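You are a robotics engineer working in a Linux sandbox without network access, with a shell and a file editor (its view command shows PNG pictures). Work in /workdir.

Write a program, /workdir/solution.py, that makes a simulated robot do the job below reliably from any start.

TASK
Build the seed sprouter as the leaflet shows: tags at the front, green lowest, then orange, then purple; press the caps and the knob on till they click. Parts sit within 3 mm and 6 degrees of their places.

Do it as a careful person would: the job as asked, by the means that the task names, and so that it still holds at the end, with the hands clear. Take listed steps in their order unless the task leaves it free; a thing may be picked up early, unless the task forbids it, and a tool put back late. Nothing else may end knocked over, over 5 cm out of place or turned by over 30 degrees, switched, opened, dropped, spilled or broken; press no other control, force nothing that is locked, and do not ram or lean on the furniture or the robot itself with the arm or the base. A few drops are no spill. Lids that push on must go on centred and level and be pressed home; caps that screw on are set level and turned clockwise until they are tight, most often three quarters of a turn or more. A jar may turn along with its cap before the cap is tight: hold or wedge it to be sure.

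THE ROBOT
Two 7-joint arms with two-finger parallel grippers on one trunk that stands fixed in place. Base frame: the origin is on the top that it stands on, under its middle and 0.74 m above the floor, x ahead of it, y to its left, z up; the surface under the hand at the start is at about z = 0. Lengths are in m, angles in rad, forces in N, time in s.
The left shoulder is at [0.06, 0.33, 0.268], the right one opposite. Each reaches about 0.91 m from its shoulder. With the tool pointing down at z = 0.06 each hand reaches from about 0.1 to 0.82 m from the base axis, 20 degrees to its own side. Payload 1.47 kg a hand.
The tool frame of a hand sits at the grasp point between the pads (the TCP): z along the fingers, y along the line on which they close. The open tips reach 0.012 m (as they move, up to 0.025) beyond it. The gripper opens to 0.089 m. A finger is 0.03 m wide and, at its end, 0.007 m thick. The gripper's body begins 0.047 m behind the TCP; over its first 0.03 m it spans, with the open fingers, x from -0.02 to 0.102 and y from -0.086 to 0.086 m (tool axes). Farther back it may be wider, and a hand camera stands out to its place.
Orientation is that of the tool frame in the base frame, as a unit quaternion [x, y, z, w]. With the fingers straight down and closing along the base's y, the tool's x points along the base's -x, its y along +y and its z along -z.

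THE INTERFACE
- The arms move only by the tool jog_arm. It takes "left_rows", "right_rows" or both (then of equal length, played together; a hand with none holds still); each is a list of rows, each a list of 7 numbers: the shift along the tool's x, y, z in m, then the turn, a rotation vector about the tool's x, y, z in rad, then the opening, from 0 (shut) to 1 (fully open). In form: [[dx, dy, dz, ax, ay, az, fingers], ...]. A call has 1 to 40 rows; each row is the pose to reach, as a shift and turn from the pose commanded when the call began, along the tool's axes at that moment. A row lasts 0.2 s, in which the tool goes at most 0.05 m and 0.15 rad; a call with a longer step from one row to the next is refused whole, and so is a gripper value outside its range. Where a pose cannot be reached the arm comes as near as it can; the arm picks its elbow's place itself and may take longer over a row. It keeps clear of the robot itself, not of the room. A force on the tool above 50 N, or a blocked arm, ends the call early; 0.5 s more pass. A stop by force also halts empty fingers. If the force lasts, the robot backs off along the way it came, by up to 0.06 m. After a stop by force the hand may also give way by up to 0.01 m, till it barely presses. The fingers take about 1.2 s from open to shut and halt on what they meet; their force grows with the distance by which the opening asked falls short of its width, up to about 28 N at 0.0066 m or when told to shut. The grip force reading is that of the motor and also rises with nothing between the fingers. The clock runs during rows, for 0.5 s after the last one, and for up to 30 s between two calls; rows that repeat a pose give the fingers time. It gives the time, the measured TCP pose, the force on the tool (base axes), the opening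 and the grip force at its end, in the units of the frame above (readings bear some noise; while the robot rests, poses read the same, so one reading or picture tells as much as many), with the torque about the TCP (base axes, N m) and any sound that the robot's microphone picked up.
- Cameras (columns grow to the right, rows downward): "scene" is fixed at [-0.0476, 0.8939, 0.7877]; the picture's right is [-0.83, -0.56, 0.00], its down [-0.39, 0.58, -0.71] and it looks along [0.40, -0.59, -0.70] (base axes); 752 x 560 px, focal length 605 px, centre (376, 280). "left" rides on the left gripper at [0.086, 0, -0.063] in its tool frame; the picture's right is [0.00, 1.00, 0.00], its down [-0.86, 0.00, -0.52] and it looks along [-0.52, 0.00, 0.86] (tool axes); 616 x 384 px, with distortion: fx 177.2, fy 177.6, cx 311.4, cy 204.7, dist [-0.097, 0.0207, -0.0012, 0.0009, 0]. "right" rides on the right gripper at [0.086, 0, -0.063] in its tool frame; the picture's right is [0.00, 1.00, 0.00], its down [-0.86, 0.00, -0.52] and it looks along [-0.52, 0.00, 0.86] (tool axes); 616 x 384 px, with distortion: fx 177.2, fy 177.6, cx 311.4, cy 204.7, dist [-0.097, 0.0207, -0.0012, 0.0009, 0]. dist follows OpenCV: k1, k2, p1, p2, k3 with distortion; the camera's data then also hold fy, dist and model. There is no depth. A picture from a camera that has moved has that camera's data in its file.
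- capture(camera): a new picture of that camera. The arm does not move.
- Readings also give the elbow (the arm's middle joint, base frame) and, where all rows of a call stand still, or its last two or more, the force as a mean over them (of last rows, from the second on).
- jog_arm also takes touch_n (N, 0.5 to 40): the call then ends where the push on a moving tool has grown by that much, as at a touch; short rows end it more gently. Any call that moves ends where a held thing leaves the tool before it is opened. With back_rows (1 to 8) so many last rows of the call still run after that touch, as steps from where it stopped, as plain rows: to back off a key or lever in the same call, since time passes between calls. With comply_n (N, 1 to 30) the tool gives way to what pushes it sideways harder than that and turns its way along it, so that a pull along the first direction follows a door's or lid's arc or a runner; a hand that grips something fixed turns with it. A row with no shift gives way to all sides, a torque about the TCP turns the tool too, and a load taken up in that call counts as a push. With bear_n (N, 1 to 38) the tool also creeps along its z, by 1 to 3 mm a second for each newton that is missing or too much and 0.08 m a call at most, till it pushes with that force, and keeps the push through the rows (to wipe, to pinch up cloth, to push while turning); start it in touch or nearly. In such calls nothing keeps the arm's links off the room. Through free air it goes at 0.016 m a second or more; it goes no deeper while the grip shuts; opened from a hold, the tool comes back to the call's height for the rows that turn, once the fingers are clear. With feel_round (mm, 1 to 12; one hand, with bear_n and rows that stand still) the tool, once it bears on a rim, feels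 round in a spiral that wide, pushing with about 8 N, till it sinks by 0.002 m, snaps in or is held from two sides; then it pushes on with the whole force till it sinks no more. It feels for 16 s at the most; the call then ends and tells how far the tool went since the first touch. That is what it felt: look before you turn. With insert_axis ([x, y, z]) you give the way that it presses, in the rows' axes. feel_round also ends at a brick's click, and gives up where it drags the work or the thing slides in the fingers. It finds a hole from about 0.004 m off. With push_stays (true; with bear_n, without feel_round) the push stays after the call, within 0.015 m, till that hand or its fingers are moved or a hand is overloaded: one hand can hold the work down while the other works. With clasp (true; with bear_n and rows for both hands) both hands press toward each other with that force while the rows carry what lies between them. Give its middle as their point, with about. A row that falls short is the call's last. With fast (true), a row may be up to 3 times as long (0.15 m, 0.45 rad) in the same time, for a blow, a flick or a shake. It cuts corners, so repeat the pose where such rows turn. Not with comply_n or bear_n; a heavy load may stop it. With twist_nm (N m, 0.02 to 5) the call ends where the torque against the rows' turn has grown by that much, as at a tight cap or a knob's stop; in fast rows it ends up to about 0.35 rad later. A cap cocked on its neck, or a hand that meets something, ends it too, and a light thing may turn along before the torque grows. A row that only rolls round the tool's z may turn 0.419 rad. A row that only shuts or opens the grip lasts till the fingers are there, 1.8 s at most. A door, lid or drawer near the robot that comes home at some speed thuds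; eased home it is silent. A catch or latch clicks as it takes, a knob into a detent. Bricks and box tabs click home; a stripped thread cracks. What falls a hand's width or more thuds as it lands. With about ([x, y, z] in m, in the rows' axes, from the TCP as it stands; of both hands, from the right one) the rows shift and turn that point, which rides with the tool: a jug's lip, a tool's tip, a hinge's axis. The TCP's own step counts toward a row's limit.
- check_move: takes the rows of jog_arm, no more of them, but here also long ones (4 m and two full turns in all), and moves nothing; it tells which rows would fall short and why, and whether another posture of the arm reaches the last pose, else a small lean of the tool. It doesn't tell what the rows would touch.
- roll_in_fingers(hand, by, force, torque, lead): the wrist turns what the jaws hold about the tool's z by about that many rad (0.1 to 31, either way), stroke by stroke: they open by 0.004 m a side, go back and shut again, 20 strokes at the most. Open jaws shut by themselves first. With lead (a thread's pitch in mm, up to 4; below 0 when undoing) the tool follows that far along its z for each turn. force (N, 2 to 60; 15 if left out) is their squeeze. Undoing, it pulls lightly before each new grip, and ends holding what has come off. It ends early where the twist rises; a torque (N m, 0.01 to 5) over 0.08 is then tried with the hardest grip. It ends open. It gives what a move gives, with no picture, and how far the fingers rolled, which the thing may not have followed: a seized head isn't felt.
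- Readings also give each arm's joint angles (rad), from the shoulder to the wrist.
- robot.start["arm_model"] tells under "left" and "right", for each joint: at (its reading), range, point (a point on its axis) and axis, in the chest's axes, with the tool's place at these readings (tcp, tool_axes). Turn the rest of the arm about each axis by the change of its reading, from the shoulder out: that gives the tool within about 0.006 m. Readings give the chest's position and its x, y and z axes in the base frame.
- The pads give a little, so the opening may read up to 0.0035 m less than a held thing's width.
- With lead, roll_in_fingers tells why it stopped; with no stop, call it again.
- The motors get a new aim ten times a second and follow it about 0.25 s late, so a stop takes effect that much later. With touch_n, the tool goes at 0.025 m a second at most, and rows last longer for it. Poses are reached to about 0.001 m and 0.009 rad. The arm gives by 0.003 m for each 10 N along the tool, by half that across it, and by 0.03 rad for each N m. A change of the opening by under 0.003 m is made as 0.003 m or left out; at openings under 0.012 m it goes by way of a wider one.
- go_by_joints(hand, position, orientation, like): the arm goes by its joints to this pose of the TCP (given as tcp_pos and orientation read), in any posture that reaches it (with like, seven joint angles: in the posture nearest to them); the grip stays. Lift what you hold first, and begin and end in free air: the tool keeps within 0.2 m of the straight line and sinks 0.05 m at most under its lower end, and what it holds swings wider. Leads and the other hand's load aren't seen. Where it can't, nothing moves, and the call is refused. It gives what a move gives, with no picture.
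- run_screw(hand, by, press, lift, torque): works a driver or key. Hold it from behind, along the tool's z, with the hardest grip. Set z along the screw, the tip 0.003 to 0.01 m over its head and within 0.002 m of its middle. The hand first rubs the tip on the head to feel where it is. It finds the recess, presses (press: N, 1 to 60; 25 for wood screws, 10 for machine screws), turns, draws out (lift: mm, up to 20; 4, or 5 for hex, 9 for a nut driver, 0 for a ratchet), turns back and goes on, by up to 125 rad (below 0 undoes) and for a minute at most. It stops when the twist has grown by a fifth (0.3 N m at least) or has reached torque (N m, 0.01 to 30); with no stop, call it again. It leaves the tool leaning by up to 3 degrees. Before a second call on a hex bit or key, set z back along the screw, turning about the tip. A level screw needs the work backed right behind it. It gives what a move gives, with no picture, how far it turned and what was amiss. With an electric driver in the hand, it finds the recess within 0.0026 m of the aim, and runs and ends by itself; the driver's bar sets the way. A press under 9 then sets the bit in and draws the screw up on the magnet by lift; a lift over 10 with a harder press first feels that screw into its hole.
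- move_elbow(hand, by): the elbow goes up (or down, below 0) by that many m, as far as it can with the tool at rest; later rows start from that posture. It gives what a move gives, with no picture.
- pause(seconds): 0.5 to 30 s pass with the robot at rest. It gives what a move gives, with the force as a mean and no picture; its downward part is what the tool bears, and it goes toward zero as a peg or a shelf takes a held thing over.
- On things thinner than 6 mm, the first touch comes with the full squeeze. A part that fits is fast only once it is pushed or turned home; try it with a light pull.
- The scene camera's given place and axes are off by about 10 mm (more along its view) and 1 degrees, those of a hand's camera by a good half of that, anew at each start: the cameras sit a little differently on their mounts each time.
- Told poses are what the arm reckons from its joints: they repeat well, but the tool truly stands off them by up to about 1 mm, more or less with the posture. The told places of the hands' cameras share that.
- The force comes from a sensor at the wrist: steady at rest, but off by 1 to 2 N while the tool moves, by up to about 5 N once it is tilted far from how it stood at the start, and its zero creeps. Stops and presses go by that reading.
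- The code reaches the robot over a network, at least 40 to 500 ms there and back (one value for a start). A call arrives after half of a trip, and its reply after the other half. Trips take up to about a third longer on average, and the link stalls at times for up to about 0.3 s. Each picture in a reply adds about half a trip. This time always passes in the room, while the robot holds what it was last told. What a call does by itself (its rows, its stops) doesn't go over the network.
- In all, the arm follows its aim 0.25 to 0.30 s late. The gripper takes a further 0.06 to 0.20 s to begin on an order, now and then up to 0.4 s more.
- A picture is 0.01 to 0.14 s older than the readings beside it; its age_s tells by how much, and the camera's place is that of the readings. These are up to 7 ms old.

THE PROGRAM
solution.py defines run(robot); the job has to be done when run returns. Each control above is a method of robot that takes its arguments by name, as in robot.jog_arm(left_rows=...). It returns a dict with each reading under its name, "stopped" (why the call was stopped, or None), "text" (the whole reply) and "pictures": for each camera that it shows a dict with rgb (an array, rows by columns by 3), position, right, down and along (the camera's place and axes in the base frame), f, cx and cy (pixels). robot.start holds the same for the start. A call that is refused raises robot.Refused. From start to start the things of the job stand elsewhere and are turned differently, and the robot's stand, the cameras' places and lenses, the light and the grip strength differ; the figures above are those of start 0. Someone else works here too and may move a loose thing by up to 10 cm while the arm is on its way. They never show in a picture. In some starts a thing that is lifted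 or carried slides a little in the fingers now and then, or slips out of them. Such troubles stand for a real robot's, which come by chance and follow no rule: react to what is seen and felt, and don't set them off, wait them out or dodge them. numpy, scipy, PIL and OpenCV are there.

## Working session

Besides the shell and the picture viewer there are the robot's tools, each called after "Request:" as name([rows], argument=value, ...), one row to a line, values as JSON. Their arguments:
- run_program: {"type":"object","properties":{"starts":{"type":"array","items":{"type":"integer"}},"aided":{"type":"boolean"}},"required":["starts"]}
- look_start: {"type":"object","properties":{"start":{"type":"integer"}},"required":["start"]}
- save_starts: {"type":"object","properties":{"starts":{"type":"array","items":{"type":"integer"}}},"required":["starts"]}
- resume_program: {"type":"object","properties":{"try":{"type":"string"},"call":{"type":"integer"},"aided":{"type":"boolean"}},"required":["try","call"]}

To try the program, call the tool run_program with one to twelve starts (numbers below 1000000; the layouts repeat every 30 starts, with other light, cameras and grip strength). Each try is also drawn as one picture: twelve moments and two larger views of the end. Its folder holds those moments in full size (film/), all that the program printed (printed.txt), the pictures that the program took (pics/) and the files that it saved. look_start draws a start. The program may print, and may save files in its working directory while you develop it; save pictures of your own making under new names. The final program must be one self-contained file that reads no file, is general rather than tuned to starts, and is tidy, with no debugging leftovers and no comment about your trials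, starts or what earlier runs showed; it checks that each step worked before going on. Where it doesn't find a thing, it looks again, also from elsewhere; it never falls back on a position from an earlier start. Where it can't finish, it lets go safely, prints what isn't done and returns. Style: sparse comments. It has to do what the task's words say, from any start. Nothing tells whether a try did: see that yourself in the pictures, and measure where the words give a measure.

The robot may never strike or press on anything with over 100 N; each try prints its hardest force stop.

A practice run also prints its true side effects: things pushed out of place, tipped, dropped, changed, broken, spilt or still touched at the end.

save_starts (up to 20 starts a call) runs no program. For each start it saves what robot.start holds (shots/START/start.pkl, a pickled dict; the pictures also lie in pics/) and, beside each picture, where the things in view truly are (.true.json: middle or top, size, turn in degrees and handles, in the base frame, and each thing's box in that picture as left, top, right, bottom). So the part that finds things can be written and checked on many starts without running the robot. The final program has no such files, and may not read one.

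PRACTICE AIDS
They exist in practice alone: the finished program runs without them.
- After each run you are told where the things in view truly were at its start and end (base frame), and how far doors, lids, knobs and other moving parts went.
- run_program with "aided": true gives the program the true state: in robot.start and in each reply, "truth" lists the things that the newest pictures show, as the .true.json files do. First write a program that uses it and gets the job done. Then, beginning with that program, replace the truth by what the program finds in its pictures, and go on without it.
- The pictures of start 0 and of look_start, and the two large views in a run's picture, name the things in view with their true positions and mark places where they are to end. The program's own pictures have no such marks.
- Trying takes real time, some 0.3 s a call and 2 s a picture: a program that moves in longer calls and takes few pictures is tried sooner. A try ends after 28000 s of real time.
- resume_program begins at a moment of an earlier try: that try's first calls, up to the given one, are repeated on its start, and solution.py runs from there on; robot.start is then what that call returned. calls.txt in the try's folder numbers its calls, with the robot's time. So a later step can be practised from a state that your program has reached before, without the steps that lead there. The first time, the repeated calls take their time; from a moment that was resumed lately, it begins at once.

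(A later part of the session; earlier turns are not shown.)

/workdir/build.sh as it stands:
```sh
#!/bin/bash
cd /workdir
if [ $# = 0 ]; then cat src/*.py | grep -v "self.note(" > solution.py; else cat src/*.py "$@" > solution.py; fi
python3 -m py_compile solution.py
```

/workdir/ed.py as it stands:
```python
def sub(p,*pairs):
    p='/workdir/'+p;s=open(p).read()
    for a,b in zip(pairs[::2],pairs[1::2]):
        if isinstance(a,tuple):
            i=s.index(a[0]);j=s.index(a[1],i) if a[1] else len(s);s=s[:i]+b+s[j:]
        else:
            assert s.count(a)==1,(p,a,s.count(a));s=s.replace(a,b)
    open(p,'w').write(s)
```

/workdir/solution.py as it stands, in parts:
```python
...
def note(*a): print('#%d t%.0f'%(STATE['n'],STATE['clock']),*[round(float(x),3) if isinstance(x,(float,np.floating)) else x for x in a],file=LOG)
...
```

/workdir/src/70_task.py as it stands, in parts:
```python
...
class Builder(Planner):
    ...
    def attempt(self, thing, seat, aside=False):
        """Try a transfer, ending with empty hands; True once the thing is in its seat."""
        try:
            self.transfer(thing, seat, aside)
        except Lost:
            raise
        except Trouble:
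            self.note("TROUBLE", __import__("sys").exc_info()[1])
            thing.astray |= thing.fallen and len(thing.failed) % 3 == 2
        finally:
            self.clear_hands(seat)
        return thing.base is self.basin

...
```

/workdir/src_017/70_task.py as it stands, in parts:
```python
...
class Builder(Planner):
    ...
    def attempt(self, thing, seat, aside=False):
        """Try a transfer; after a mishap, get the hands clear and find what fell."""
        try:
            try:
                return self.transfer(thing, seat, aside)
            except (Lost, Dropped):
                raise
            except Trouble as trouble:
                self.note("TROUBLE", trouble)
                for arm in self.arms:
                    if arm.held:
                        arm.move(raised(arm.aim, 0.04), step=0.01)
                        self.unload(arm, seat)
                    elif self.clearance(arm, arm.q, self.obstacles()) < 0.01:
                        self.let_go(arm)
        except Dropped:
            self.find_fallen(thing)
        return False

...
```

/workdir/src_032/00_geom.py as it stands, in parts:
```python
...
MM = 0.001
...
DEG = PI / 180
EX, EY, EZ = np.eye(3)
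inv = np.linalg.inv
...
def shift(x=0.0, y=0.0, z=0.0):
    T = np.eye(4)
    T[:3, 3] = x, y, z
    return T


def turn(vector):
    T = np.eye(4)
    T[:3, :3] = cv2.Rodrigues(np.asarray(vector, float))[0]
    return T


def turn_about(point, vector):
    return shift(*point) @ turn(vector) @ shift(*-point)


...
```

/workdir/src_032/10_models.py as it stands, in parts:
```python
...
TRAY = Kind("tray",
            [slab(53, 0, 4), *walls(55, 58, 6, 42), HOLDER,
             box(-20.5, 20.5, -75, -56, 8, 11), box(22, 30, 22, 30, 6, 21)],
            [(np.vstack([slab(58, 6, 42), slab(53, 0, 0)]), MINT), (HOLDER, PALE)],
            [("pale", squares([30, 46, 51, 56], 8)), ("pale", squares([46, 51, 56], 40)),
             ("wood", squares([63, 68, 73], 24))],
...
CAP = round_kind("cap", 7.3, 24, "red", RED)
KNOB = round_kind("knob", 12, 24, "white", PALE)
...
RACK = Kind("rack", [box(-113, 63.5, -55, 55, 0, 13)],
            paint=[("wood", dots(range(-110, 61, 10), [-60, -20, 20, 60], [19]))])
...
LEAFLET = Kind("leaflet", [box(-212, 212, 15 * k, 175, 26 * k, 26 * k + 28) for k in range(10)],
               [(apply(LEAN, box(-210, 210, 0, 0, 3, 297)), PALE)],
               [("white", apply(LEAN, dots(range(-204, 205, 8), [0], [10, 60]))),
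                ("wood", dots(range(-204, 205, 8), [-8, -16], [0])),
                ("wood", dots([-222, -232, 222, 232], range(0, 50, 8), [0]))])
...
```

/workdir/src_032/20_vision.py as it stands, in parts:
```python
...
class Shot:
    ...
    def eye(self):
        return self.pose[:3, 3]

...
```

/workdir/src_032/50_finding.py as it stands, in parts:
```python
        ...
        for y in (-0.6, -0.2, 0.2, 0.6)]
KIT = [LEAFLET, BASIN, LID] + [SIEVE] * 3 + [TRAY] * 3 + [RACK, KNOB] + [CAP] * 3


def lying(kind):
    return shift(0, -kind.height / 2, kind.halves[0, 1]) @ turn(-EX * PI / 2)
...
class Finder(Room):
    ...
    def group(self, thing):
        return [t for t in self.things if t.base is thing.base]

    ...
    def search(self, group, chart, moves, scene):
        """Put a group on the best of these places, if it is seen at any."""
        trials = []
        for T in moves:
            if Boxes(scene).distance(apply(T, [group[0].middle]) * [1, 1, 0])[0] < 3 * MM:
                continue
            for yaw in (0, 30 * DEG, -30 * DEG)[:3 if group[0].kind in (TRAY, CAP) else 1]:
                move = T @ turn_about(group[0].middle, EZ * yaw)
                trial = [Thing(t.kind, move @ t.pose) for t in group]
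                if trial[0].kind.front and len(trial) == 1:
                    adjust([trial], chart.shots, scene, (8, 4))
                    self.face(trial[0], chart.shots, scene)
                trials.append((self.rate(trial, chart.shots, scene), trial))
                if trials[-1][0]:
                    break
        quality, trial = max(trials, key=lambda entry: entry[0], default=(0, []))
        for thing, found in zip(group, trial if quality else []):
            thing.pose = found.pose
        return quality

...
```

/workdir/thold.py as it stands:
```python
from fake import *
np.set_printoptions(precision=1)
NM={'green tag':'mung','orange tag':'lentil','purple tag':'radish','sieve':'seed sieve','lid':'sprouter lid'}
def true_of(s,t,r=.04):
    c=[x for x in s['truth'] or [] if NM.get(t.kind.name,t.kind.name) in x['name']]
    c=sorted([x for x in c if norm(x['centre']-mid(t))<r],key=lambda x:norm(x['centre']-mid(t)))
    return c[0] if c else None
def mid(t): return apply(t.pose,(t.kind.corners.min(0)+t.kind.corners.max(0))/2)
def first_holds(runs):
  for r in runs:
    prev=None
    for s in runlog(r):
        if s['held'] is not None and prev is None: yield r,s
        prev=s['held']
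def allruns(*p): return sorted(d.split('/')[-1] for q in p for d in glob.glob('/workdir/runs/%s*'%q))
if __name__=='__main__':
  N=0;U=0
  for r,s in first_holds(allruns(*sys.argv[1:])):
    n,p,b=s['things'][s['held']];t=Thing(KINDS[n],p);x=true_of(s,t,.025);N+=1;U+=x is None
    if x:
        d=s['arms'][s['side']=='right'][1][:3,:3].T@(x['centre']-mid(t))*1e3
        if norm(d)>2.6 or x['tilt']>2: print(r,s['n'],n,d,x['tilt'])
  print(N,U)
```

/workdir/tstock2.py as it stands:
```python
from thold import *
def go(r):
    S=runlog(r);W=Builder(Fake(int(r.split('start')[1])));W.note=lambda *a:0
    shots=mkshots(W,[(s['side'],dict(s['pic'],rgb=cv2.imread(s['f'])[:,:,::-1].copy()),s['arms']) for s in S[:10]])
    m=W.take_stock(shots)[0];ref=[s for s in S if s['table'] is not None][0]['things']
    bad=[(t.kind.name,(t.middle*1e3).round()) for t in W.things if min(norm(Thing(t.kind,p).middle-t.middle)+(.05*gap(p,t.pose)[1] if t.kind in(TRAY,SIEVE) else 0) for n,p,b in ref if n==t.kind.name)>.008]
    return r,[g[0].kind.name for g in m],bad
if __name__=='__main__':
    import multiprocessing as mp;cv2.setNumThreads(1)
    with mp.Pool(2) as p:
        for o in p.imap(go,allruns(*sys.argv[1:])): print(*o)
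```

```bash
cd /workdir && python3 - <<'E'
from ed import sub
sub('src/50_finding.py',
"""[RACK, KNOB] + [CAP] * 3
""","""[RACK, KNOB] + [CAP] * 3
NUDGES = {LEAFLET: [shift(way * x * MM) for x in (20, 40, 60, 80) for way in (1, -1)],
          **dict.fromkeys((TRAY, CAP), [turn(EZ * way * 30 * DEG) for way in (1, -1)])}
""",
"""        trials = []
        for T in moves:""","""        trials, middle = [], shift(*group[0].middle)
        for T in moves:""",
"""            for yaw in (0, 30 * DEG, -30 * DEG)[:3 if group[0].kind in (TRAY, CAP) else 1]:
                move = T @ turn_about(group[0].middle, EZ * yaw)
""","""            for nudge in [np.eye(4), *NUDGES.get(group[0].kind, [])]:
                move = T @ middle @ nudge @ inv(middle)
""")
E
time python3 tstock2.py 032
```

```text
032_start39 [] []
032_start40 [] []
032_start41 [] []
032_start42 [] []
032_start43 [] []
032_start44 [] []
032_start45 [] []
032_start46 [] []
032_start47 [] []multiprocessing.pool.RemoteTraceback: 
"""
Traceback (most recent call last):
  File "/workdir/tstock2.py", line 6, in go
    bad=[(t.kind.name,(t.middle*1e3).round()) for t in W.things if min(norm(Thing(t.kind,p).middle-t.middle)+(.05*gap(p,t.pose)[1] if t.kind in(TRAY,SIEVE) else 0) for n,p,b in ref if n==t.kind.name)>.008]
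                                                                   ~~~^^^^^^^^^^^^^^^^^^^^^^^^^^^^^^^^^^^^^^^^^^^^^^^^^^^^^^^^^^^^^^^^^^^^^^^^^^^^^^^^^^^^^^^^^^^^^^^^^^^^^^^^^^^^^^^^^^^^^^^^^^^^^^^^^
ValueError: min() iterable argument is empty
"""

The above exception was the direct cause of the following exception:

Traceback (most recent call last):
  File "/workdir/tstock2.py", line 11, in <module>
    for o in p.imap(go,allruns(*sys.argv[1:])): print(*o)
             ~~~~~~^^^^^^^^^^^^^^^^^^^^^^^^^^^
ValueError: min() iterable argument is empty

real	1m36.373s
user	3m5.187s
sys	0m5.460s
```

```bash
cd /workdir && sed -i "s/if s\['table'\] is not None\]\[0\]/if len(s['things'])>=20][0]/" tstock2.py && python3 tstock2.py 032_start48 032_start8 && ./build.sh && wc -l solution.py && grep -n "note" solution.py; awk 'length>100' solution.py | wc -l
```

```text
032_start48 [] []
032_start81 [] []
032_start89 [] []
1748 solution.py
0
```

Request:
run_program(starts=[110,111,112,113,114,115,116,117,118,119,120,121])

```text
start 110: the program ran to its end; ended at 1146 s after 526 calls; force stops 0; side effects: none; picture: runs/033_start110/film.png
truly, at the start (base frame, m): sprouter basin middle [0.41, -0.05, 0.023], turned -90.0 degrees; sprouting tray middle [0.236, 0.116, 0.021], turned -109.0 degrees; seed sieve middle [0.162, -0.186, 0.014], turned -61.0 degrees; sieve divider middle [0.52, -0.438, 0.017], turned -88.0 degrees; mung tag middle [0.596, -0.348, 0.019], turned -88.0 degrees; sprouting tray middle [0.489, 0.121, 0.021], turned -89.0 degrees; seed sieve middle [0.506, -0.197, 0.014], turned -93.0 degrees; sieve divider middle [0.559, -0.436, 0.017], turned -88.0 degrees; lentil tag middle [0.516, -0.351, 0.019], turned -88.0 degrees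; seed sieve middle [0.312, -0.311, 0.014], turned -75.0 degrees; sieve divider middle [0.599, -0.435, 0.017], turned -88.0 degrees; radish tag middle [0.556, -0.349, 0.019], turned -88.0 degrees; sprouting tray middle [0.347, 0.337, 0.021], turned -20.0 degrees; sprouter lid middle [0.511, 0.27, 0.013], turned 93.0 degrees; siphon cap middle [0.284, -0.034, 0.008], turned 117.0 degrees; siphon cap middle [0.331, -0.155, 0.008], turned -142.0 degrees
truly, at the end (base frame, m): sprouter basin middle [0.41, -0.05, 0.023], turned -90.0 degrees; sprouting tray middle [0.398, -0.05, 0.095], turned -90.0 degrees; seed sieve middle [0.412, -0.05, 0.127], turned -90.0 degrees; mung tag middle [0.332, -0.05, 0.064], turned -90.0 degrees; sprouting tray middle [0.398, -0.05, 0.06], turned -90.0 degrees; seed sieve middle [0.41, -0.05, 0.057], turned -90.0 degrees; lentil tag middle [0.332, -0.05, 0.099], turned -90.0 degrees; seed sieve middle [0.411, -0.05, 0.092], turned -90.0 degrees; radish tag middle [0.334, -0.05, 0.134], turned -90.0 degrees; sprouting tray middle [0.398, -0.05, 0.13], turned -90.0 degrees; sprouter lid middle [0.411, -0.05, 0.157], turned 0.0 degrees; lid knob middle [0.411, -0.05, 0.167], turned -29.0 degrees; slotted parts board middle [0.558, -0.411, 0.007], turned -88.0 degrees
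The sprouter is built.

start 111: the program ran to its end; ended at 1590 s after 752 calls; force stops 0; side effects: none; picture: runs/033_start111/film.png
truly, at the start (base frame, m): sprouter basin middle [0.367, 0.142, 0.023], turned -91.0 degrees; sprouting tray middle [0.327, 0.296, 0.021], turned -88.0 degrees; seed sieve middle [0.197, 0.107, 0.014], turned -58.0 degrees; sieve divider middle [0.457, -0.274, 0.017], turned -75.0 degrees; mung tag middle [0.511, -0.169, 0.019], turned -75.0 degrees; sprouting tray middle [0.507, 0.352, 0.021], turned -4.0 degrees; seed sieve middle [0.5, -0.038, 0.014], turned -166.0 degrees; sieve divider middle [0.495, -0.263, 0.017], turned -75.0 degrees; lentil tag middle [0.434, -0.19, 0.019], turned -75.0 degrees; seed sieve middle [0.302, -0.089, 0.014], turned -83.0 degrees; sieve divider middle [0.534, -0.253, 0.017], turned -75.0 degrees; radish tag middle [0.472, -0.179, 0.019], turned -75.0 degrees; sprouting tray middle [0.266, 0.5, 0.021], turned -66.0 degrees; sprouter lid middle [0.486, 0.549, 0.013], turned 165.0 degrees; siphon cap middle [0.273, -0.003, 0.008], turned -167.0 degrees; siphon cap middle [0.149, 0.308, 0.008], turned 89.0 degrees
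truly, at the end (base frame, m): sprouter basin middle [0.367, 0.142, 0.023], turned -91.0 degrees; sprouting tray middle [0.355, 0.142, 0.06], turned -91.0 degrees; seed sieve middle [0.367, 0.142, 0.057], turned -91.0 degrees; sieve divider middle [0.367, 0.142, 0.095], turned -91.0 degrees; mung tag middle [0.29, 0.144, 0.064], turned 89.0 degrees; sprouting tray middle [0.355, 0.142, 0.095], turned -91.0 degrees; seed sieve middle [0.367, 0.142, 0.092], turned -91.0 degrees; lentil tag middle [0.289, 0.144, 0.099], turned -91.0 degrees; seed sieve middle [0.367, 0.142, 0.127], turned -91.0 degrees; sieve divider middle [0.367, 0.142, 0.13], turned 89.0 degrees; radish tag middle [0.289, 0.144, 0.134], turned 89.0 degrees; sprouting tray middle [0.354, 0.142, 0.13], turned -91.0 degrees; sprouter lid middle [0.366, 0.142, 0.157], turned 89.0 degrees; siphon cap middle [0.393, 0.116, 0.091], turned 61.0 degrees; siphon cap middle [0.392, 0.116, 0.126], turned 165.0 degrees; siphon cap middle [0.393, 0.116, 0.056], turned -36.0 degrees
The sprouter is built.

start 112: the program ran to its end; ended at 1474 s after 615 calls; force stops 0; side effects: none; picture: runs/033_start112/film.png
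truly, at the start (base frame, m): sprouter basin middle [0.389, 0.224, 0.023], turned -91.0 degrees; sprouting tray middle [0.215, 0.34, 0.021], turned -103.0 degrees; seed sieve middle [0.162, 0.093, 0.014], turned -157.0 degrees; sieve divider middle [0.416, -0.131, 0.017], turned -101.0 degrees; mung tag middle [0.51, -0.06, 0.019], turned -101.0 degrees; sprouting tray middle [0.459, 0.473, 0.021], turned -91.0 degrees; seed sieve middle [0.338, 0.078, 0.014], turned -94.0 degrees; sieve divider middle [0.455, -0.138, 0.017], turned -101.0 degrees; lentil tag middle [0.432, -0.045, 0.019], turned -101.0 degrees; seed sieve middle [0.303, -0.091, 0.014], turned -122.0 degrees; sieve divider middle [0.494, -0.145, 0.017], turned -101.0 degrees; radish tag middle [0.471, -0.053, 0.019], turned -101.0 degrees; sprouting tray middle [0.167, 0.548, 0.021], turned -124.0 degrees; sprouter lid middle [0.496, 0.657, 0.013], turned -159.0 degrees; siphon cap middle [0.517, 0.35, 0.008], turned -136.0 degrees; siphon cap middle [0.266, 0.227, 0.008], turned -78.0 degrees
truly, at the end (base frame, m): sprouter basin middle [0.389, 0.224, 0.023], turned -91.0 degrees; sprouting tray middle [0.377, 0.225, 0.06], turned -91.0 degrees; seed sieve middle [0.389, 0.225, 0.092], turned -91.0 degrees; mung tag middle [0.311, 0.226, 0.064], turned 89.0 degrees; sprouting tray middle [0.377, 0.225, 0.095], turned -91.0 degrees; seed sieve middle [0.389, 0.225, 0.057], turned -91.0 degrees; lentil tag middle [0.312, 0.226, 0.099], turned -91.0 degrees; seed sieve middle [0.39, 0.225, 0.127], turned -91.0 degrees; sieve divider middle [0.39, 0.224, 0.13], turned -91.0 degrees; radish tag middle [0.312, 0.225, 0.134], turned -91.0 degrees; sprouting tray middle [0.377, 0.225, 0.13],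 turned -91.0 degrees; sprouter lid middle [0.389, 0.225, 0.157], turned 89.0 degrees; siphon cap middle [0.415, 0.198, 0.126], turned -129.0 degrees; siphon cap middle [0.414, 0.198, 0.092], turned 161.0 degrees; siphon cap middle [0.415, 0.198, 0.056], turned -154.0 degrees; lid knob middle [0.389, 0.225, 0.167], turned -172.0 degrees
The sprouter is built.

start 113: the program ran to its end; ended at 1212 s after 583 calls; force stops 0; side effects: none; picture: runs/033_start113/film.png
truly, at the start (base frame, m): sprouter basin middle [0.382, 0.112, 0.023], turned -128.0 degrees; sprouting tray middle [0.33, 0.414, 0.021], turned -161.0 degrees; seed sieve middle [0.196, 0.01, 0.014], turned 46.0 degrees; sieve divider middle [0.152, -0.23, 0.017], turned -141.0 degrees; mung tag middle [0.27, -0.239, 0.019], turned -141.0 degrees; sprouting tray middle [0.586, 0.188, 0.021], turned -121.0 degrees; seed sieve middle [0.327, -0.1, 0.014], turned -135.0 degrees; sieve divider middle [0.177, -0.262, 0.017], turned -141.0 degrees; lentil tag middle [0.22, -0.176, 0.019], turned -141.0 degrees; seed sieve middle [0.067, -0.135, 0.014], turned -18.0 degrees; sieve divider middle [0.202, -0.293, 0.017], turned -141.0 degrees; radish tag middle [0.245, -0.207, 0.019], turned -141.0 degrees; sprouting tray middle [0.484, 0.531, 0.021], turned 38.0 degrees; sprouter lid middle [0.706, 0.384, 0.013], turned 162.0 degrees; siphon cap middle [0.51, 0.071, 0.008], turned -11.0 degrees; siphon cap middle [0.538, 0.339, 0.008], turned 121.0 degrees
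truly, at the end (base frame, m): sprouter basin middle [0.382, 0.112, 0.023], turned -128.0 degrees; sprouting tray middle [0.372, 0.12, 0.095], turned -128.0 degrees; seed sieve middle [0.382, 0.112, 0.057], turned -128.0 degrees; mung tag middle [0.321, 0.16, 0.064], turned -128.0 degrees; sprouting tray middle [0.372, 0.12, 0.06], turned -128.0 degrees; seed sieve middle [0.382, 0.113, 0.092], turned -128.0 degrees; sieve divider middle [0.383, 0.114, 0.095], turned -128.0 degrees; lentil tag middle [0.321, 0.161, 0.099], turned -128.0 degrees; seed sieve middle [0.383, 0.113, 0.127], turned -128.0 degrees; sieve divider middle [0.383, 0.113, 0.13], turned -128.0 degrees; radish tag middle [0.321, 0.161, 0.134], turned -128.0 degrees; sprouting tray middle [0.372, 0.121, 0.13], turned -128.0 degrees; sprouter lid middle [0.382, 0.114, 0.157], turned -38.0 degrees; siphon cap middle [0.387, 0.077, 0.126], turned 159.0 degrees; lid knob middle [0.382, 0.114, 0.167], turned -84.0 degrees; slotted parts board middle [0.198, -0.248, 0.007], turned -141.0 degrees
The sprouter is built.

start 114: the program ran to its end; ended at 1386 s after 648 calls; force stops 0; side effects: none; picture: runs/033_start114/film.png
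truly, at the start (base frame, m): sprouter basin middle [0.413, 0.173, 0.023], turned 91.0 degrees; sprouting tray middle [0.313, 0.325, 0.021], turned -90.0 degrees; seed sieve middle [0.311, 0.012, 0.014], turned 170.0 degrees; sieve divider middle [0.427, -0.215, 0.017], turned -107.0 degrees; mung tag middle [0.528, -0.155, 0.019], turned -107.0 degrees; sprouting tray middle [0.527, 0.344, 0.021], turned -106.0 degrees; seed sieve middle [0.464, -0.006, 0.014], turned -155.0 degrees; sieve divider middle [0.465, -0.227, 0.017], turned -107.0 degrees; lentil tag middle [0.451, -0.132, 0.019], turned -107.0 degrees; seed sieve middle [0.262, -0.16, 0.014], turned -103.0 degrees; sieve divider middle [0.503, -0.238, 0.017], turned -107.0 degrees; radish tag middle [0.49, -0.143, 0.019], turned -107.0 degrees; sprouting tray middle [0.304, 0.508, 0.021], turned -118.0 degrees; sprouter lid middle [0.601, 0.559, 0.013], turned -172.0 degrees; siphon cap middle [0.183, 0.135, 0.008], turned -166.0 degrees; siphon cap middle [0.528, 0.138, 0.008], turned 91.0 degrees
truly, at the end (base frame, m): sprouter basin middle [0.413, 0.173, 0.023], turned 91.0 degrees; sprouting tray middle [0.426, 0.174, 0.06], turned 92.0 degrees; seed sieve middle [0.414, 0.174, 0.092], turned 92.0 degrees; mung tag middle [0.491, 0.176, 0.064], turned -88.0 degrees; sprouting tray middle [0.426, 0.174, 0.095], turned 92.0 degrees; seed sieve middle [0.414, 0.173, 0.057], turned 92.0 degrees; lentil tag middle [0.491, 0.176, 0.099], turned -88.0 degrees; seed sieve middle [0.413, 0.173, 0.127], turned 92.0 degrees; sieve divider middle [0.413, 0.173, 0.13], turned 91.0 degrees; radish tag middle [0.491, 0.176, 0.134], turned -88.0 degrees; sprouting tray middle [0.425, 0.174, 0.13], turned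 92.0 degrees; sprouter lid middle [0.413, 0.173, 0.157], turned -88.0 degrees; lid knob middle [0.413, 0.173, 0.167], turned -62.0 degrees; slotted parts board middle [0.471, -0.203, 0.007], turned -107.0 degrees
The sprouter is built.

start 115: the program ran to its end; ended at 1109 s after 529 calls; force stops 0; side effects: none; picture: runs/033_start115/film.png
truly, at the start (base frame, m): sprouter basin middle [0.471, 0.157, 0.023], turned 2.0 degrees; sprouting tray middle [0.199, 0.251, 0.021], turned -100.0 degrees; seed sieve middle [0.294, 0.009, 0.014], turned -82.0 degrees; sieve divider middle [0.417, -0.239, 0.017], turned -103.0 degrees; mung tag middle [0.514, -0.172, 0.019], turned -103.0 degrees; sprouting tray middle [0.487, 0.323, 0.021], turned -80.0 degrees; seed sieve middle [0.468, -0.025, 0.014], turned 43.0 degrees; sieve divider middle [0.456, -0.248, 0.017], turned -103.0 degrees; lentil tag middle [0.436, -0.154, 0.019], turned -103.0 degrees; seed sieve middle [0.306, -0.15, 0.014], turned -95.0 degrees; sieve divider middle [0.495, -0.257, 0.017], turned -103.0 degrees; radish tag middle [0.475, -0.163, 0.019], turned -103.0 degrees; sprouting tray middle [0.204, 0.431, 0.021], turned -112.0 degrees; sprouter lid middle [0.521, 0.492, 0.013], turned -28.0 degrees; siphon cap middle [0.345, 0.194, 0.008], turned -11.0 degrees; siphon cap middle [0.304, 0.122, 0.008], turned -79.0 degrees
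truly, at the end (base frame, m): sprouter basin middle [0.471, 0.157, 0.023], turned 2.0 degrees; sprouting tray middle [0.471, 0.145, 0.095], turned 2.0 degrees; seed sieve middle [0.47, 0.158, 0.092], turned 2.0 degrees; mung tag middle [0.474, 0.08, 0.064], turned -178.0 degrees; sprouting tray middle [0.471, 0.145, 0.06], turned 2.0 degrees; seed sieve middle [0.47, 0.158, 0.057], turned 2.0 degrees; lentil tag middle [0.474, 0.08, 0.099], turned -178.0 degrees; seed sieve middle [0.471, 0.159, 0.127], turned 2.0 degrees; radish tag middle [0.473, 0.08, 0.134], turned -178.0 degrees; sprouting tray middle [0.471, 0.145, 0.13], turned 2.0 degrees; sprouter lid middle [0.47, 0.158, 0.157], turned -88.0 degrees; siphon cap middle [0.495, 0.185, 0.126], turned -33.0 degrees; siphon cap middle [0.496, 0.185, 0.091], turned 15.0 degrees; lid knob middle [0.47, 0.158, 0.167], turned -1.0 degrees; slotted parts board middle [0.462, -0.224, 0.007], turned -103.0 degrees
The sprouter is built.

start 116: the program ran to its end; ended at 1296 s after 507 calls; force stops 0; side effects: none; picture: runs/033_start116/film.png
truly, at the start (base frame, m): sprouter basin middle [0.41, 0.05, 0.023], turned -90.0 degrees; sprouting tray middle [0.266, 0.237, 0.021], turned 0.0 degrees; seed sieve middle [0.32, -0.128, 0.014], turned -104.0 degrees; sieve divider middle [0.496, -0.34, 0.017], turned -101.0 degrees; mung tag middle [0.591, -0.27, 0.019], turned -101.0 degrees; sprouting tray middle [0.443, 0.227, 0.021], turned -79.0 degrees; seed sieve middle [0.467, -0.115, 0.014], turned -82.0 degrees; sieve divider middle [0.535, -0.347, 0.017], turned -101.0 degrees; lentil tag middle [0.513, -0.254, 0.019], turned -101.0 degrees; seed sieve middle [0.366, -0.27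, 0.014], turned -70.0 degrees; sieve divider middle [0.575, -0.355, 0.017], turned -101.0 degrees; radish tag middle [0.552, -0.262, 0.019], turned -101.0 degrees; sprouting tray middle [0.215, 0.456, 0.021], turned 92.0 degrees; sprouter lid middle [0.621, 0.4, 0.013], turned 123.0 degrees; siphon cap middle [0.247, 0.139, 0.008], turned -11.0 degrees; siphon cap middle [0.297, -0.028, 0.008], turned 120.0 degrees
truly, at the end (base frame, m): sprouter basin middle [0.41, 0.05, 0.023], turned -90.0 degrees; sprouting tray middle [0.398, 0.05, 0.095], turned -90.0 degrees; seed sieve middle [0.411, 0.05, 0.092], turned -90.0 degrees; mung tag middle [0.333, 0.05, 0.064], turned 90.0 degrees; sprouting tray middle [0.398, 0.05, 0.06], turned -90.0 degrees; seed sieve middle [0.411, 0.05, 0.057], turned -90.0 degrees; lentil tag middle [0.333, 0.05, 0.099], turned 90.0 degrees; seed sieve middle [0.41, 0.05, 0.127], turned -90.0 degrees; sieve divider middle [0.41, 0.05, 0.13], turned -90.0 degrees; radish tag middle [0.332, 0.05, 0.134], turned 90.0 degrees; sprouting tray middle [0.398, 0.05, 0.13], turned -90.0 degrees; sprouter lid middle [0.41, 0.05, 0.157], turned 0.0 degrees; siphon cap middle [0.436, 0.024, 0.056], turned -171.0 degrees; siphon cap middle [0.437, 0.024, 0.126], turned -149.0 degrees; siphon cap middle [0.436, 0.024, 0.091], turned 158.0 degrees; lid knob middle [0.41, 0.05, 0.167], turned -35.0 degrees
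The sprouter is built.

start 117: the program ran to its end; ended at 1441 s after 588 calls; force stops 0; side effects: none; picture: runs/033_start117/film.png
truly, at the start (base frame, m): sprouter basin middle [0.391, 0.037, 0.023], turned -85.0 degrees; sprouting tray middle [0.306, 0.222, 0.021], turned -89.0 degrees; seed sieve middle [0.315, -0.115, 0.014], turned -90.0 degrees; sieve divider middle [0.395, -0.348, 0.017], turned -104.0 degrees; mung tag middle [0.494, -0.283, 0.019], turned -104.0 degrees; sprouting tray middle [0.486, 0.258, 0.021], turned -98.0 degrees; seed sieve middle [0.455, -0.128, 0.014], turned -82.0 degrees; sieve divider middle [0.434, -0.358, 0.017], turned -104.0 degrees; lentil tag middle [0.417, -0.264, 0.019], turned -104.0 degrees; seed sieve middle [0.152, -0.062, 0.014], turned 173.0 degrees; sieve divider middle [0.473, -0.368, 0.017], turned -104.0 degrees; radish tag middle [0.456, -0.274, 0.019], turned -104.0 degrees; sprouting tray middle [0.236, 0.464, 0.021], turned 68.0 degrees; sprouter lid middle [0.443, 0.414, 0.013], turned -163.0 degrees; siphon cap middle [0.326, -0.231, 0.008], turned 114.0 degrees; siphon cap middle [0.106, 0.119, 0.008], turned -45.0 degrees
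truly, at the end (base frame, m): sprouter basin middle [0.39, 0.037, 0.023], turned -85.0 degrees; sprouting tray middle [0.378, 0.036, 0.06], turned -85.0 degrees; seed sieve middle [0.391, 0.037, 0.057], turned -85.0 degrees; mung tag middle [0.313, 0.031, 0.064], turned 95.0 degrees; sprouting tray middle [0.379, 0.036, 0.095], turned -85.0 degrees; seed sieve middle [0.391, 0.038, 0.092], turned -85.0 degrees; lentil tag middle [0.313, 0.031, 0.099], turned 95.0 degrees; seed sieve middle [0.392, 0.038, 0.127], turned -85.0 degrees; radish tag middle [0.313, 0.031, 0.134], turned -85.0 degrees; sprouting tray middle [0.379, 0.036, 0.13], turned -85.0 degrees; sprouter lid middle [0.391, 0.038, 0.157], turned -175.0 degrees; siphon cap middle [0.419, 0.014, 0.091], turned 165.0 degrees; siphon cap middle [0.419, 0.014, 0.126], turned -81.0 degrees; lid knob middle [0.391, 0.038, 0.167], turned 83.0 degrees; slotted parts board middle [0.441, -0.334, 0.007], turned -104.0 degrees
The sprouter is built.

start 118: the program ran to its end; ended at 1327 s after 599 calls; force stops 0; side effects: none; picture: runs/033_start118/film.png
truly, at the start (base frame, m): sprouter basin middle [0.417, 0.254, 0.023], turned -93.0 degrees; sprouting tray middle [0.258, 0.408, 0.021], turned 89.0 degrees; seed sieve middle [0.315, 0.085, 0.014], turned -90.0 degrees; sieve divider middle [0.42, -0.078, 0.017], turned -107.0 degrees; mung tag middle [0.522, -0.019, 0.019], turned -107.0 degrees; sprouting tray middle [0.481, 0.462, 0.021], turned -96.0 degrees; seed sieve middle [0.478, 0.104, 0.014], turned 86.0 degrees; sieve divider middle [0.458, -0.09, 0.017], turned -107.0 degrees; lentil tag middle [0.446, 0.005, 0.019], turned -107.0 degrees; seed sieve middle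 [0.269, -0.094, 0.014], turned -74.0 degrees; sieve divider middle [0.497, -0.102, 0.017], turned -107.0 degrees; radish tag middle [0.484, -0.007, 0.019], turned -107.0 degrees; sprouting tray middle [0.218, 0.612, 0.021], turned -150.0 degrees; sprouter lid middle [0.397, 0.654, 0.013], turned 157.0 degrees; siphon cap middle [0.195, 0.295, 0.008], turned 58.0 degrees; siphon cap middle [0.195, 0.13, 0.008], turned 14.0 degrees
truly, at the end (base frame, m): sprouter basin middle [0.417, 0.254, 0.023], turned -93.0 degrees; sprouting tray middle [0.405, 0.254, 0.095], turned -93.0 degrees; seed sieve middle [0.418, 0.254, 0.092], turned -93.0 degrees; mung tag middle [0.34, 0.258, 0.064], turned -93.0 degrees; sprouting tray middle [0.405, 0.254, 0.06], turned -93.0 degrees; seed sieve middle [0.418, 0.254, 0.057], turned -93.0 degrees; sieve divider middle [0.418, 0.254, 0.095], turned -93.0 degrees; lentil tag middle [0.341, 0.258, 0.099], turned -93.0 degrees; seed sieve middle [0.419, 0.253, 0.127], turned -93.0 degrees; sieve divider middle [0.419, 0.253, 0.13], turned -93.0 degrees; radish tag middle [0.341, 0.257, 0.134], turned -93.0 degrees; sprouting tray middle [0.406, 0.253, 0.13], turned -93.0 degrees; sprouter lid middle [0.419, 0.253, 0.157], turned 87.0 degrees; siphon cap middle [0.443, 0.226, 0.126], turned 59.0 degrees; siphon cap middle [0.442, 0.226, 0.056], turned 147.0 degrees; siphon cap middle [0.443, 0.226, 0.091], turned -162.0 degrees
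The sprouter is built.

start 119: the program ran to its end; ended at 1356 s after 574 calls; force stops 0; side effects: none; picture: runs/033_start119/film.png
truly, at the start (base frame, m): sprouter basin middle [0.5, -0.06, 0.023], turned 180.0 degrees; sprouting tray middle [0.641, 0.132, 0.021], turned -165.0 degrees; seed sieve middle [0.369, 0.191, 0.014], turned 55.0 degrees; sieve divider middle [0.169, -0.064, 0.017], turned 173.0 degrees; mung tag middle [0.246, -0.153, 0.019], turned 173.0 degrees; sprouting tray middle [0.711, -0.07, 0.021], turned -154.0 degrees; seed sieve middle [0.171, -0.245, 0.014], turned 86.0 degrees; sieve divider middle [0.165, -0.103, 0.017], turned 173.0 degrees; lentil tag middle [0.256, -0.074, 0.019], turned 173.0 degrees; seed sieve middle [0.182, 0.047, 0.014], turned -157.0 degrees; sieve divider middle [0.16, -0.143, 0.017], turned 173.0 degrees; radish tag middle [0.251, -0.114, 0.019], turned 173.0 degrees; sprouting tray middle [0.83, 0.153, 0.021], turned 92.0 degrees; sprouter lid middle [0.872, -0.161, 0.013], turned 1.0 degrees; siphon cap middle [0.355, 0.011, 0.008], turned -107.0 degrees; siphon cap middle [0.443, -0.168, 0.008], turned -164.0 degrees
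truly, at the end (base frame, m): sprouter basin middle [0.5, -0.06, 0.023], turned 180.0 degrees; sprouting tray middle [0.5, -0.048, 0.095], turned 180.0 degrees; seed sieve middle [0.501, -0.06, 0.057], turned 180.0 degrees; sieve divider middle [0.501, -0.06, 0.06], turned 180.0 degrees; mung tag middle [0.5, 0.018, 0.064], turned 0.0 degrees; sprouting tray middle [0.5, -0.048, 0.06], turned 180.0 degrees; seed sieve middle [0.5, -0.061, 0.127], turned 180.0 degrees; lentil tag middle [0.5, 0.018, 0.099], turned 0.0 degrees; seed sieve middle [0.5, -0.061, 0.092], turned 180.0 degrees; sieve divider middle [0.5, -0.061, 0.13], turned 180.0 degrees; radish tag middle [0.5, 0.018, 0.134], turned 0.0 degrees; sprouting tray middle [0.499, -0.048, 0.13], turned 180.0 degrees; sprouter lid middle [0.499, -0.06, 0.157], turned 90.0 degrees; siphon cap middle [0.473, -0.087, 0.126], turned -116.0 degrees; lid knob middle [0.499, -0.06, 0.167], turned 99.0 degrees; leaflet middle [0.519, -0.339, 0.133], turned 178.0 degrees
The sprouter is built.

start 120: the program ran to its end; ended at 1601 s after 725 calls; force stops 0; side effects: none; picture: runs/033_start120/film.png
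truly, at the start (base frame, m): sprouter basin middle [0.382, 0.185, 0.023], turned -173.0 degrees; sprouting tray middle [0.248, 0.37, 0.021], turned -93.0 degrees; seed sieve middle [0.26, 0.033, 0.014], turned -96.0 degrees; sieve divider middle [0.386, -0.23, 0.017], turned -72.0 degrees; mung tag middle [0.434, -0.122, 0.019], turned -72.0 degrees; sprouting tray middle [0.417, 0.385, 0.021], turned -180.0 degrees; seed sieve middle [0.425, 0.017, 0.014], turned -96.0 degrees; sieve divider middle [0.424, -0.217, 0.017], turned -72.0 degrees; lentil tag middle [0.359, -0.147, 0.019], turned -72.0 degrees; seed sieve middle [0.197, -0.127, 0.014], turned -104.0 degrees; sieve divider middle [0.462, -0.205, 0.017], turned -72.0 degrees; radish tag middle [0.397, -0.135, 0.019], turned -72.0 degrees; sprouting tray middle [0.233, 0.563, 0.021], turned -90.0 degrees; sprouter lid middle [0.42, 0.595, 0.013], turned 66.0 degrees; siphon cap middle [0.236, 0.219, 0.008], turned -57.0 degrees; siphon cap middle [0.218, 0.152, 0.008], turned 169.0 degrees
truly, at the end (base frame, m): sprouter basin middle [0.382, 0.185, 0.023], turned -173.0 degrees; sprouting tray middle [0.381, 0.197, 0.095], turned -174.0 degrees; seed sieve middle [0.383, 0.184, 0.092], turned -174.0 degrees; sieve divider middle [0.382, 0.184, 0.13], turned 6.0 degrees; sprouting tray middle [0.38, 0.197, 0.06], turned -174.0 degrees; seed sieve middle [0.382, 0.185, 0.057], turned -174.0 degrees; seed sieve middle [0.383, 0.184, 0.127], turned -174.0 degrees; radish tag middle [0.374, 0.262, 0.134], turned 6.0 degrees; sprouting tray middle [0.381, 0.197, 0.13], turned -174.0 degrees; sprouter lid middle [0.381, 0.185, 0.157], turned -174.0 degrees; siphon cap middle [0.359, 0.156, 0.091],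 turned 123.0 degrees; siphon cap middle [0.359, 0.156, 0.056], turned 132.0 degrees; siphon cap middle [0.359, 0.156, 0.126], turned -42.0 degrees; lid knob middle [0.381, 0.185, 0.167], turned 61.0 degrees; leaflet middle [0.597, 0.23, 0.133], turned -91.0 degrees; slotted parts board middle [0.417, -0.193, 0.007], turned -72.0 degrees
The sprouter is built.

start 121: the program ran to its end; ended at 1354 s after 654 calls; force stops 0; side effects: none; picture: runs/033_start121/film.png
truly, at the start (base frame, m): sprouter basin middle [0.393, 0.078, 0.023], turned -90.0 degrees; sprouting tray middle [0.296, 0.258, 0.021], turned 173.0 degrees; seed sieve middle [0.342, -0.078, 0.014], turned -107.0 degrees; sieve divider middle [0.359, -0.372, 0.017], turned -56.0 degrees; mung tag middle [0.378, -0.256, 0.019], turned -56.0 degrees; sprouting tray middle [0.475, 0.246, 0.021], turned -100.0 degrees; seed sieve middle [0.585, -0.251, 0.014], turned 115.0 degrees; sieve divider middle [0.393, -0.35, 0.017], turned -56.0 degrees; lentil tag middle [0.311, -0.3, 0.019], turned -56.0 degrees; seed sieve middle [0.499, -0.085, 0.014], turned -87.0 degrees; sieve divider middle [0.426, -0.328, 0.017], turned -56.0 degrees; radish tag middle [0.344, -0.278, 0.019], turned -56.0 degrees; sprouting tray middle [0.203, 0.432, 0.021], turned -94.0 degrees; sprouter lid middle [0.656, 0.403, 0.013], turned 121.0 degrees; siphon cap middle [0.121, -0.104, 0.008], turned -148.0 degrees; siphon cap middle [0.271, 0.044, 0.008], turned 102.0 degrees
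truly, at the end (base frame, m): sprouter basin middle [0.393, 0.078, 0.023], turned -90.0 degrees; sprouting tray middle [0.381, 0.078, 0.095], turned -89.0 degrees; seed sieve middle [0.393, 0.078, 0.057], turned -89.0 degrees; sieve divider middle [0.394, 0.078, 0.13], turned 91.0 degrees; mung tag middle [0.315, 0.077, 0.064], turned -89.0 degrees; sprouting tray middle [0.38, 0.078, 0.06], turned -89.0 degrees; seed sieve middle [0.394, 0.078, 0.127], turned -89.0 degrees; sieve divider middle [0.394, 0.078, 0.095], turned 91.0 degrees; lentil tag middle [0.315, 0.077, 0.099], turned 91.0 degrees; seed sieve middle [0.393, 0.079, 0.092], turned -89.0 degrees; radish tag middle [0.317, 0.077, 0.134], turned -89.0 degrees; sprouting tray middle [0.381, 0.079, 0.13], turned -89.0 degrees; sprouter lid middle [0.394, 0.079, 0.157], turned 1.0 degrees; siphon cap middle [0.42, 0.053, 0.126], turned -152.0 degrees; siphon cap middle [0.42, 0.053, 0.091], turned 149.0 degrees; lid knob middle [0.394, 0.079, 0.167], turned 58.0 degrees
The sprouter is built.
```

```bash
cd /workdir && cp solution.py solution_033.py && rm -rf src_033 && cp -r src src_033; ls runs/033_start120 runs/033_start120/film; cat runs/033_start*/printed.txt | sort | uniq -c; head -5 runs/033_start120/calls.txt | cut -c1-250; grep -c -i -E "click|snap" runs/033_start*/calls.txt; grep -c -i -E "left the tool" runs/033_start*/calls.txt
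```

```text
runs/033_start120:
calls.txt
film
film.png
pics
printed.txt
solution.py

runs/033_start120/film:
00_0s.png
01_41s.png
02_102s.png
03_166s.png
04_256s.png
05_367s.png
06_570s.png
07_792s.png
08_1042s.png
09_1220s.png
10_1432s.png
11_1601s.png
     12 The sprouter is built.
1 1.5 s jog_arm
2 2.6 s jog_arm
3 6.0 s jog_arm
4 13.1 s jog_arm
5 14.7 s go_by_joints
runs/033_start110/calls.txt:0
runs/033_start111/calls.txt:0
runs/033_start112/calls.txt:0
runs/033_start113/calls.txt:0
runs/033_start114/calls.txt:0
runs/033_start115/calls.txt:0
runs/033_start116/calls.txt:0
runs/033_start117/calls.txt:0
runs/033_start118/calls.txt:0
runs/033_start119/calls.txt:0
runs/033_start120/calls.txt:0
runs/033_start121/calls.txt:0
runs/033_start110/calls.txt:0
runs/033_start111/calls.txt:0
runs/033_start112/calls.txt:0
runs/033_start113/calls.txt:0
runs/033_start114/calls.txt:0
runs/033_start115/calls.txt:0
runs/033_start116/calls.txt:0
runs/033_start117/calls.txt:0
runs/033_start118/calls.txt:0
runs/033_start119/calls.txt:0
runs/033_start120/calls.txt:0
runs/033_start121/calls.txt:0
```

View /workdir/runs/033_start120/film.png

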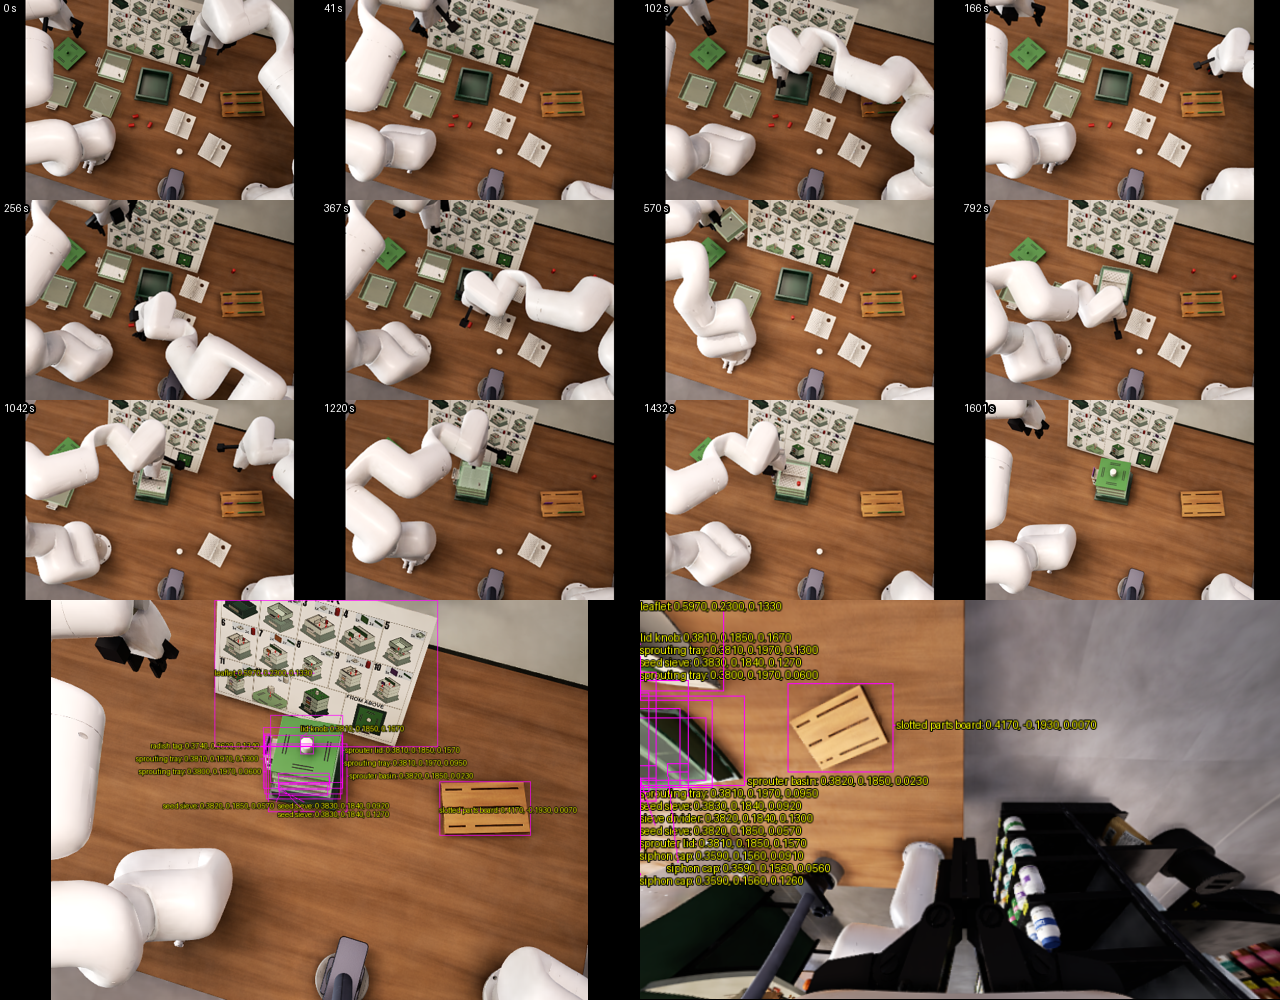

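```bash
cd /workdir && cat > ends.py <<'E'
import sys,glob,cv2,numpy as np
ims=[]
for d in sorted(glob.glob('runs/%s_*'%sys.argv[1])):
    im=cv2.imread(sorted(glob.glob(d+'/film/*.png'))[-1]);im=cv2.resize(im,(470,350),interpolation=cv2.INTER_AREA)
    cv2.putText(im,d.split('start')[1],(4,20),0,.7,(0,255,255),2);ims.append(im)
ims+=[ims[0]*0]*(-len(ims)%4)
cv2.imwrite('v/a.png',np.vstack([np.hstack(ims[i:i+4]) for i in range(0,len(ims),4)]))
E
python3 ends.py 033
python3 - <<'E'
from ed import sub
sub('src/70_task.py',"""        except Trouble:
            self.note("TROUBLE", __import__("sys").exc_info()[1])
""","""        except Trouble as trouble:
            self.note("TROUBLE", trouble)
            print("Setback: %s." % trouble)
""")
E
./build.sh && diff solution.py solution_033.py
```

```text
1706,1707c1706
<         except Trouble as trouble:
<             print("Setback: %s." % trouble)
---
>         except Trouble:
```

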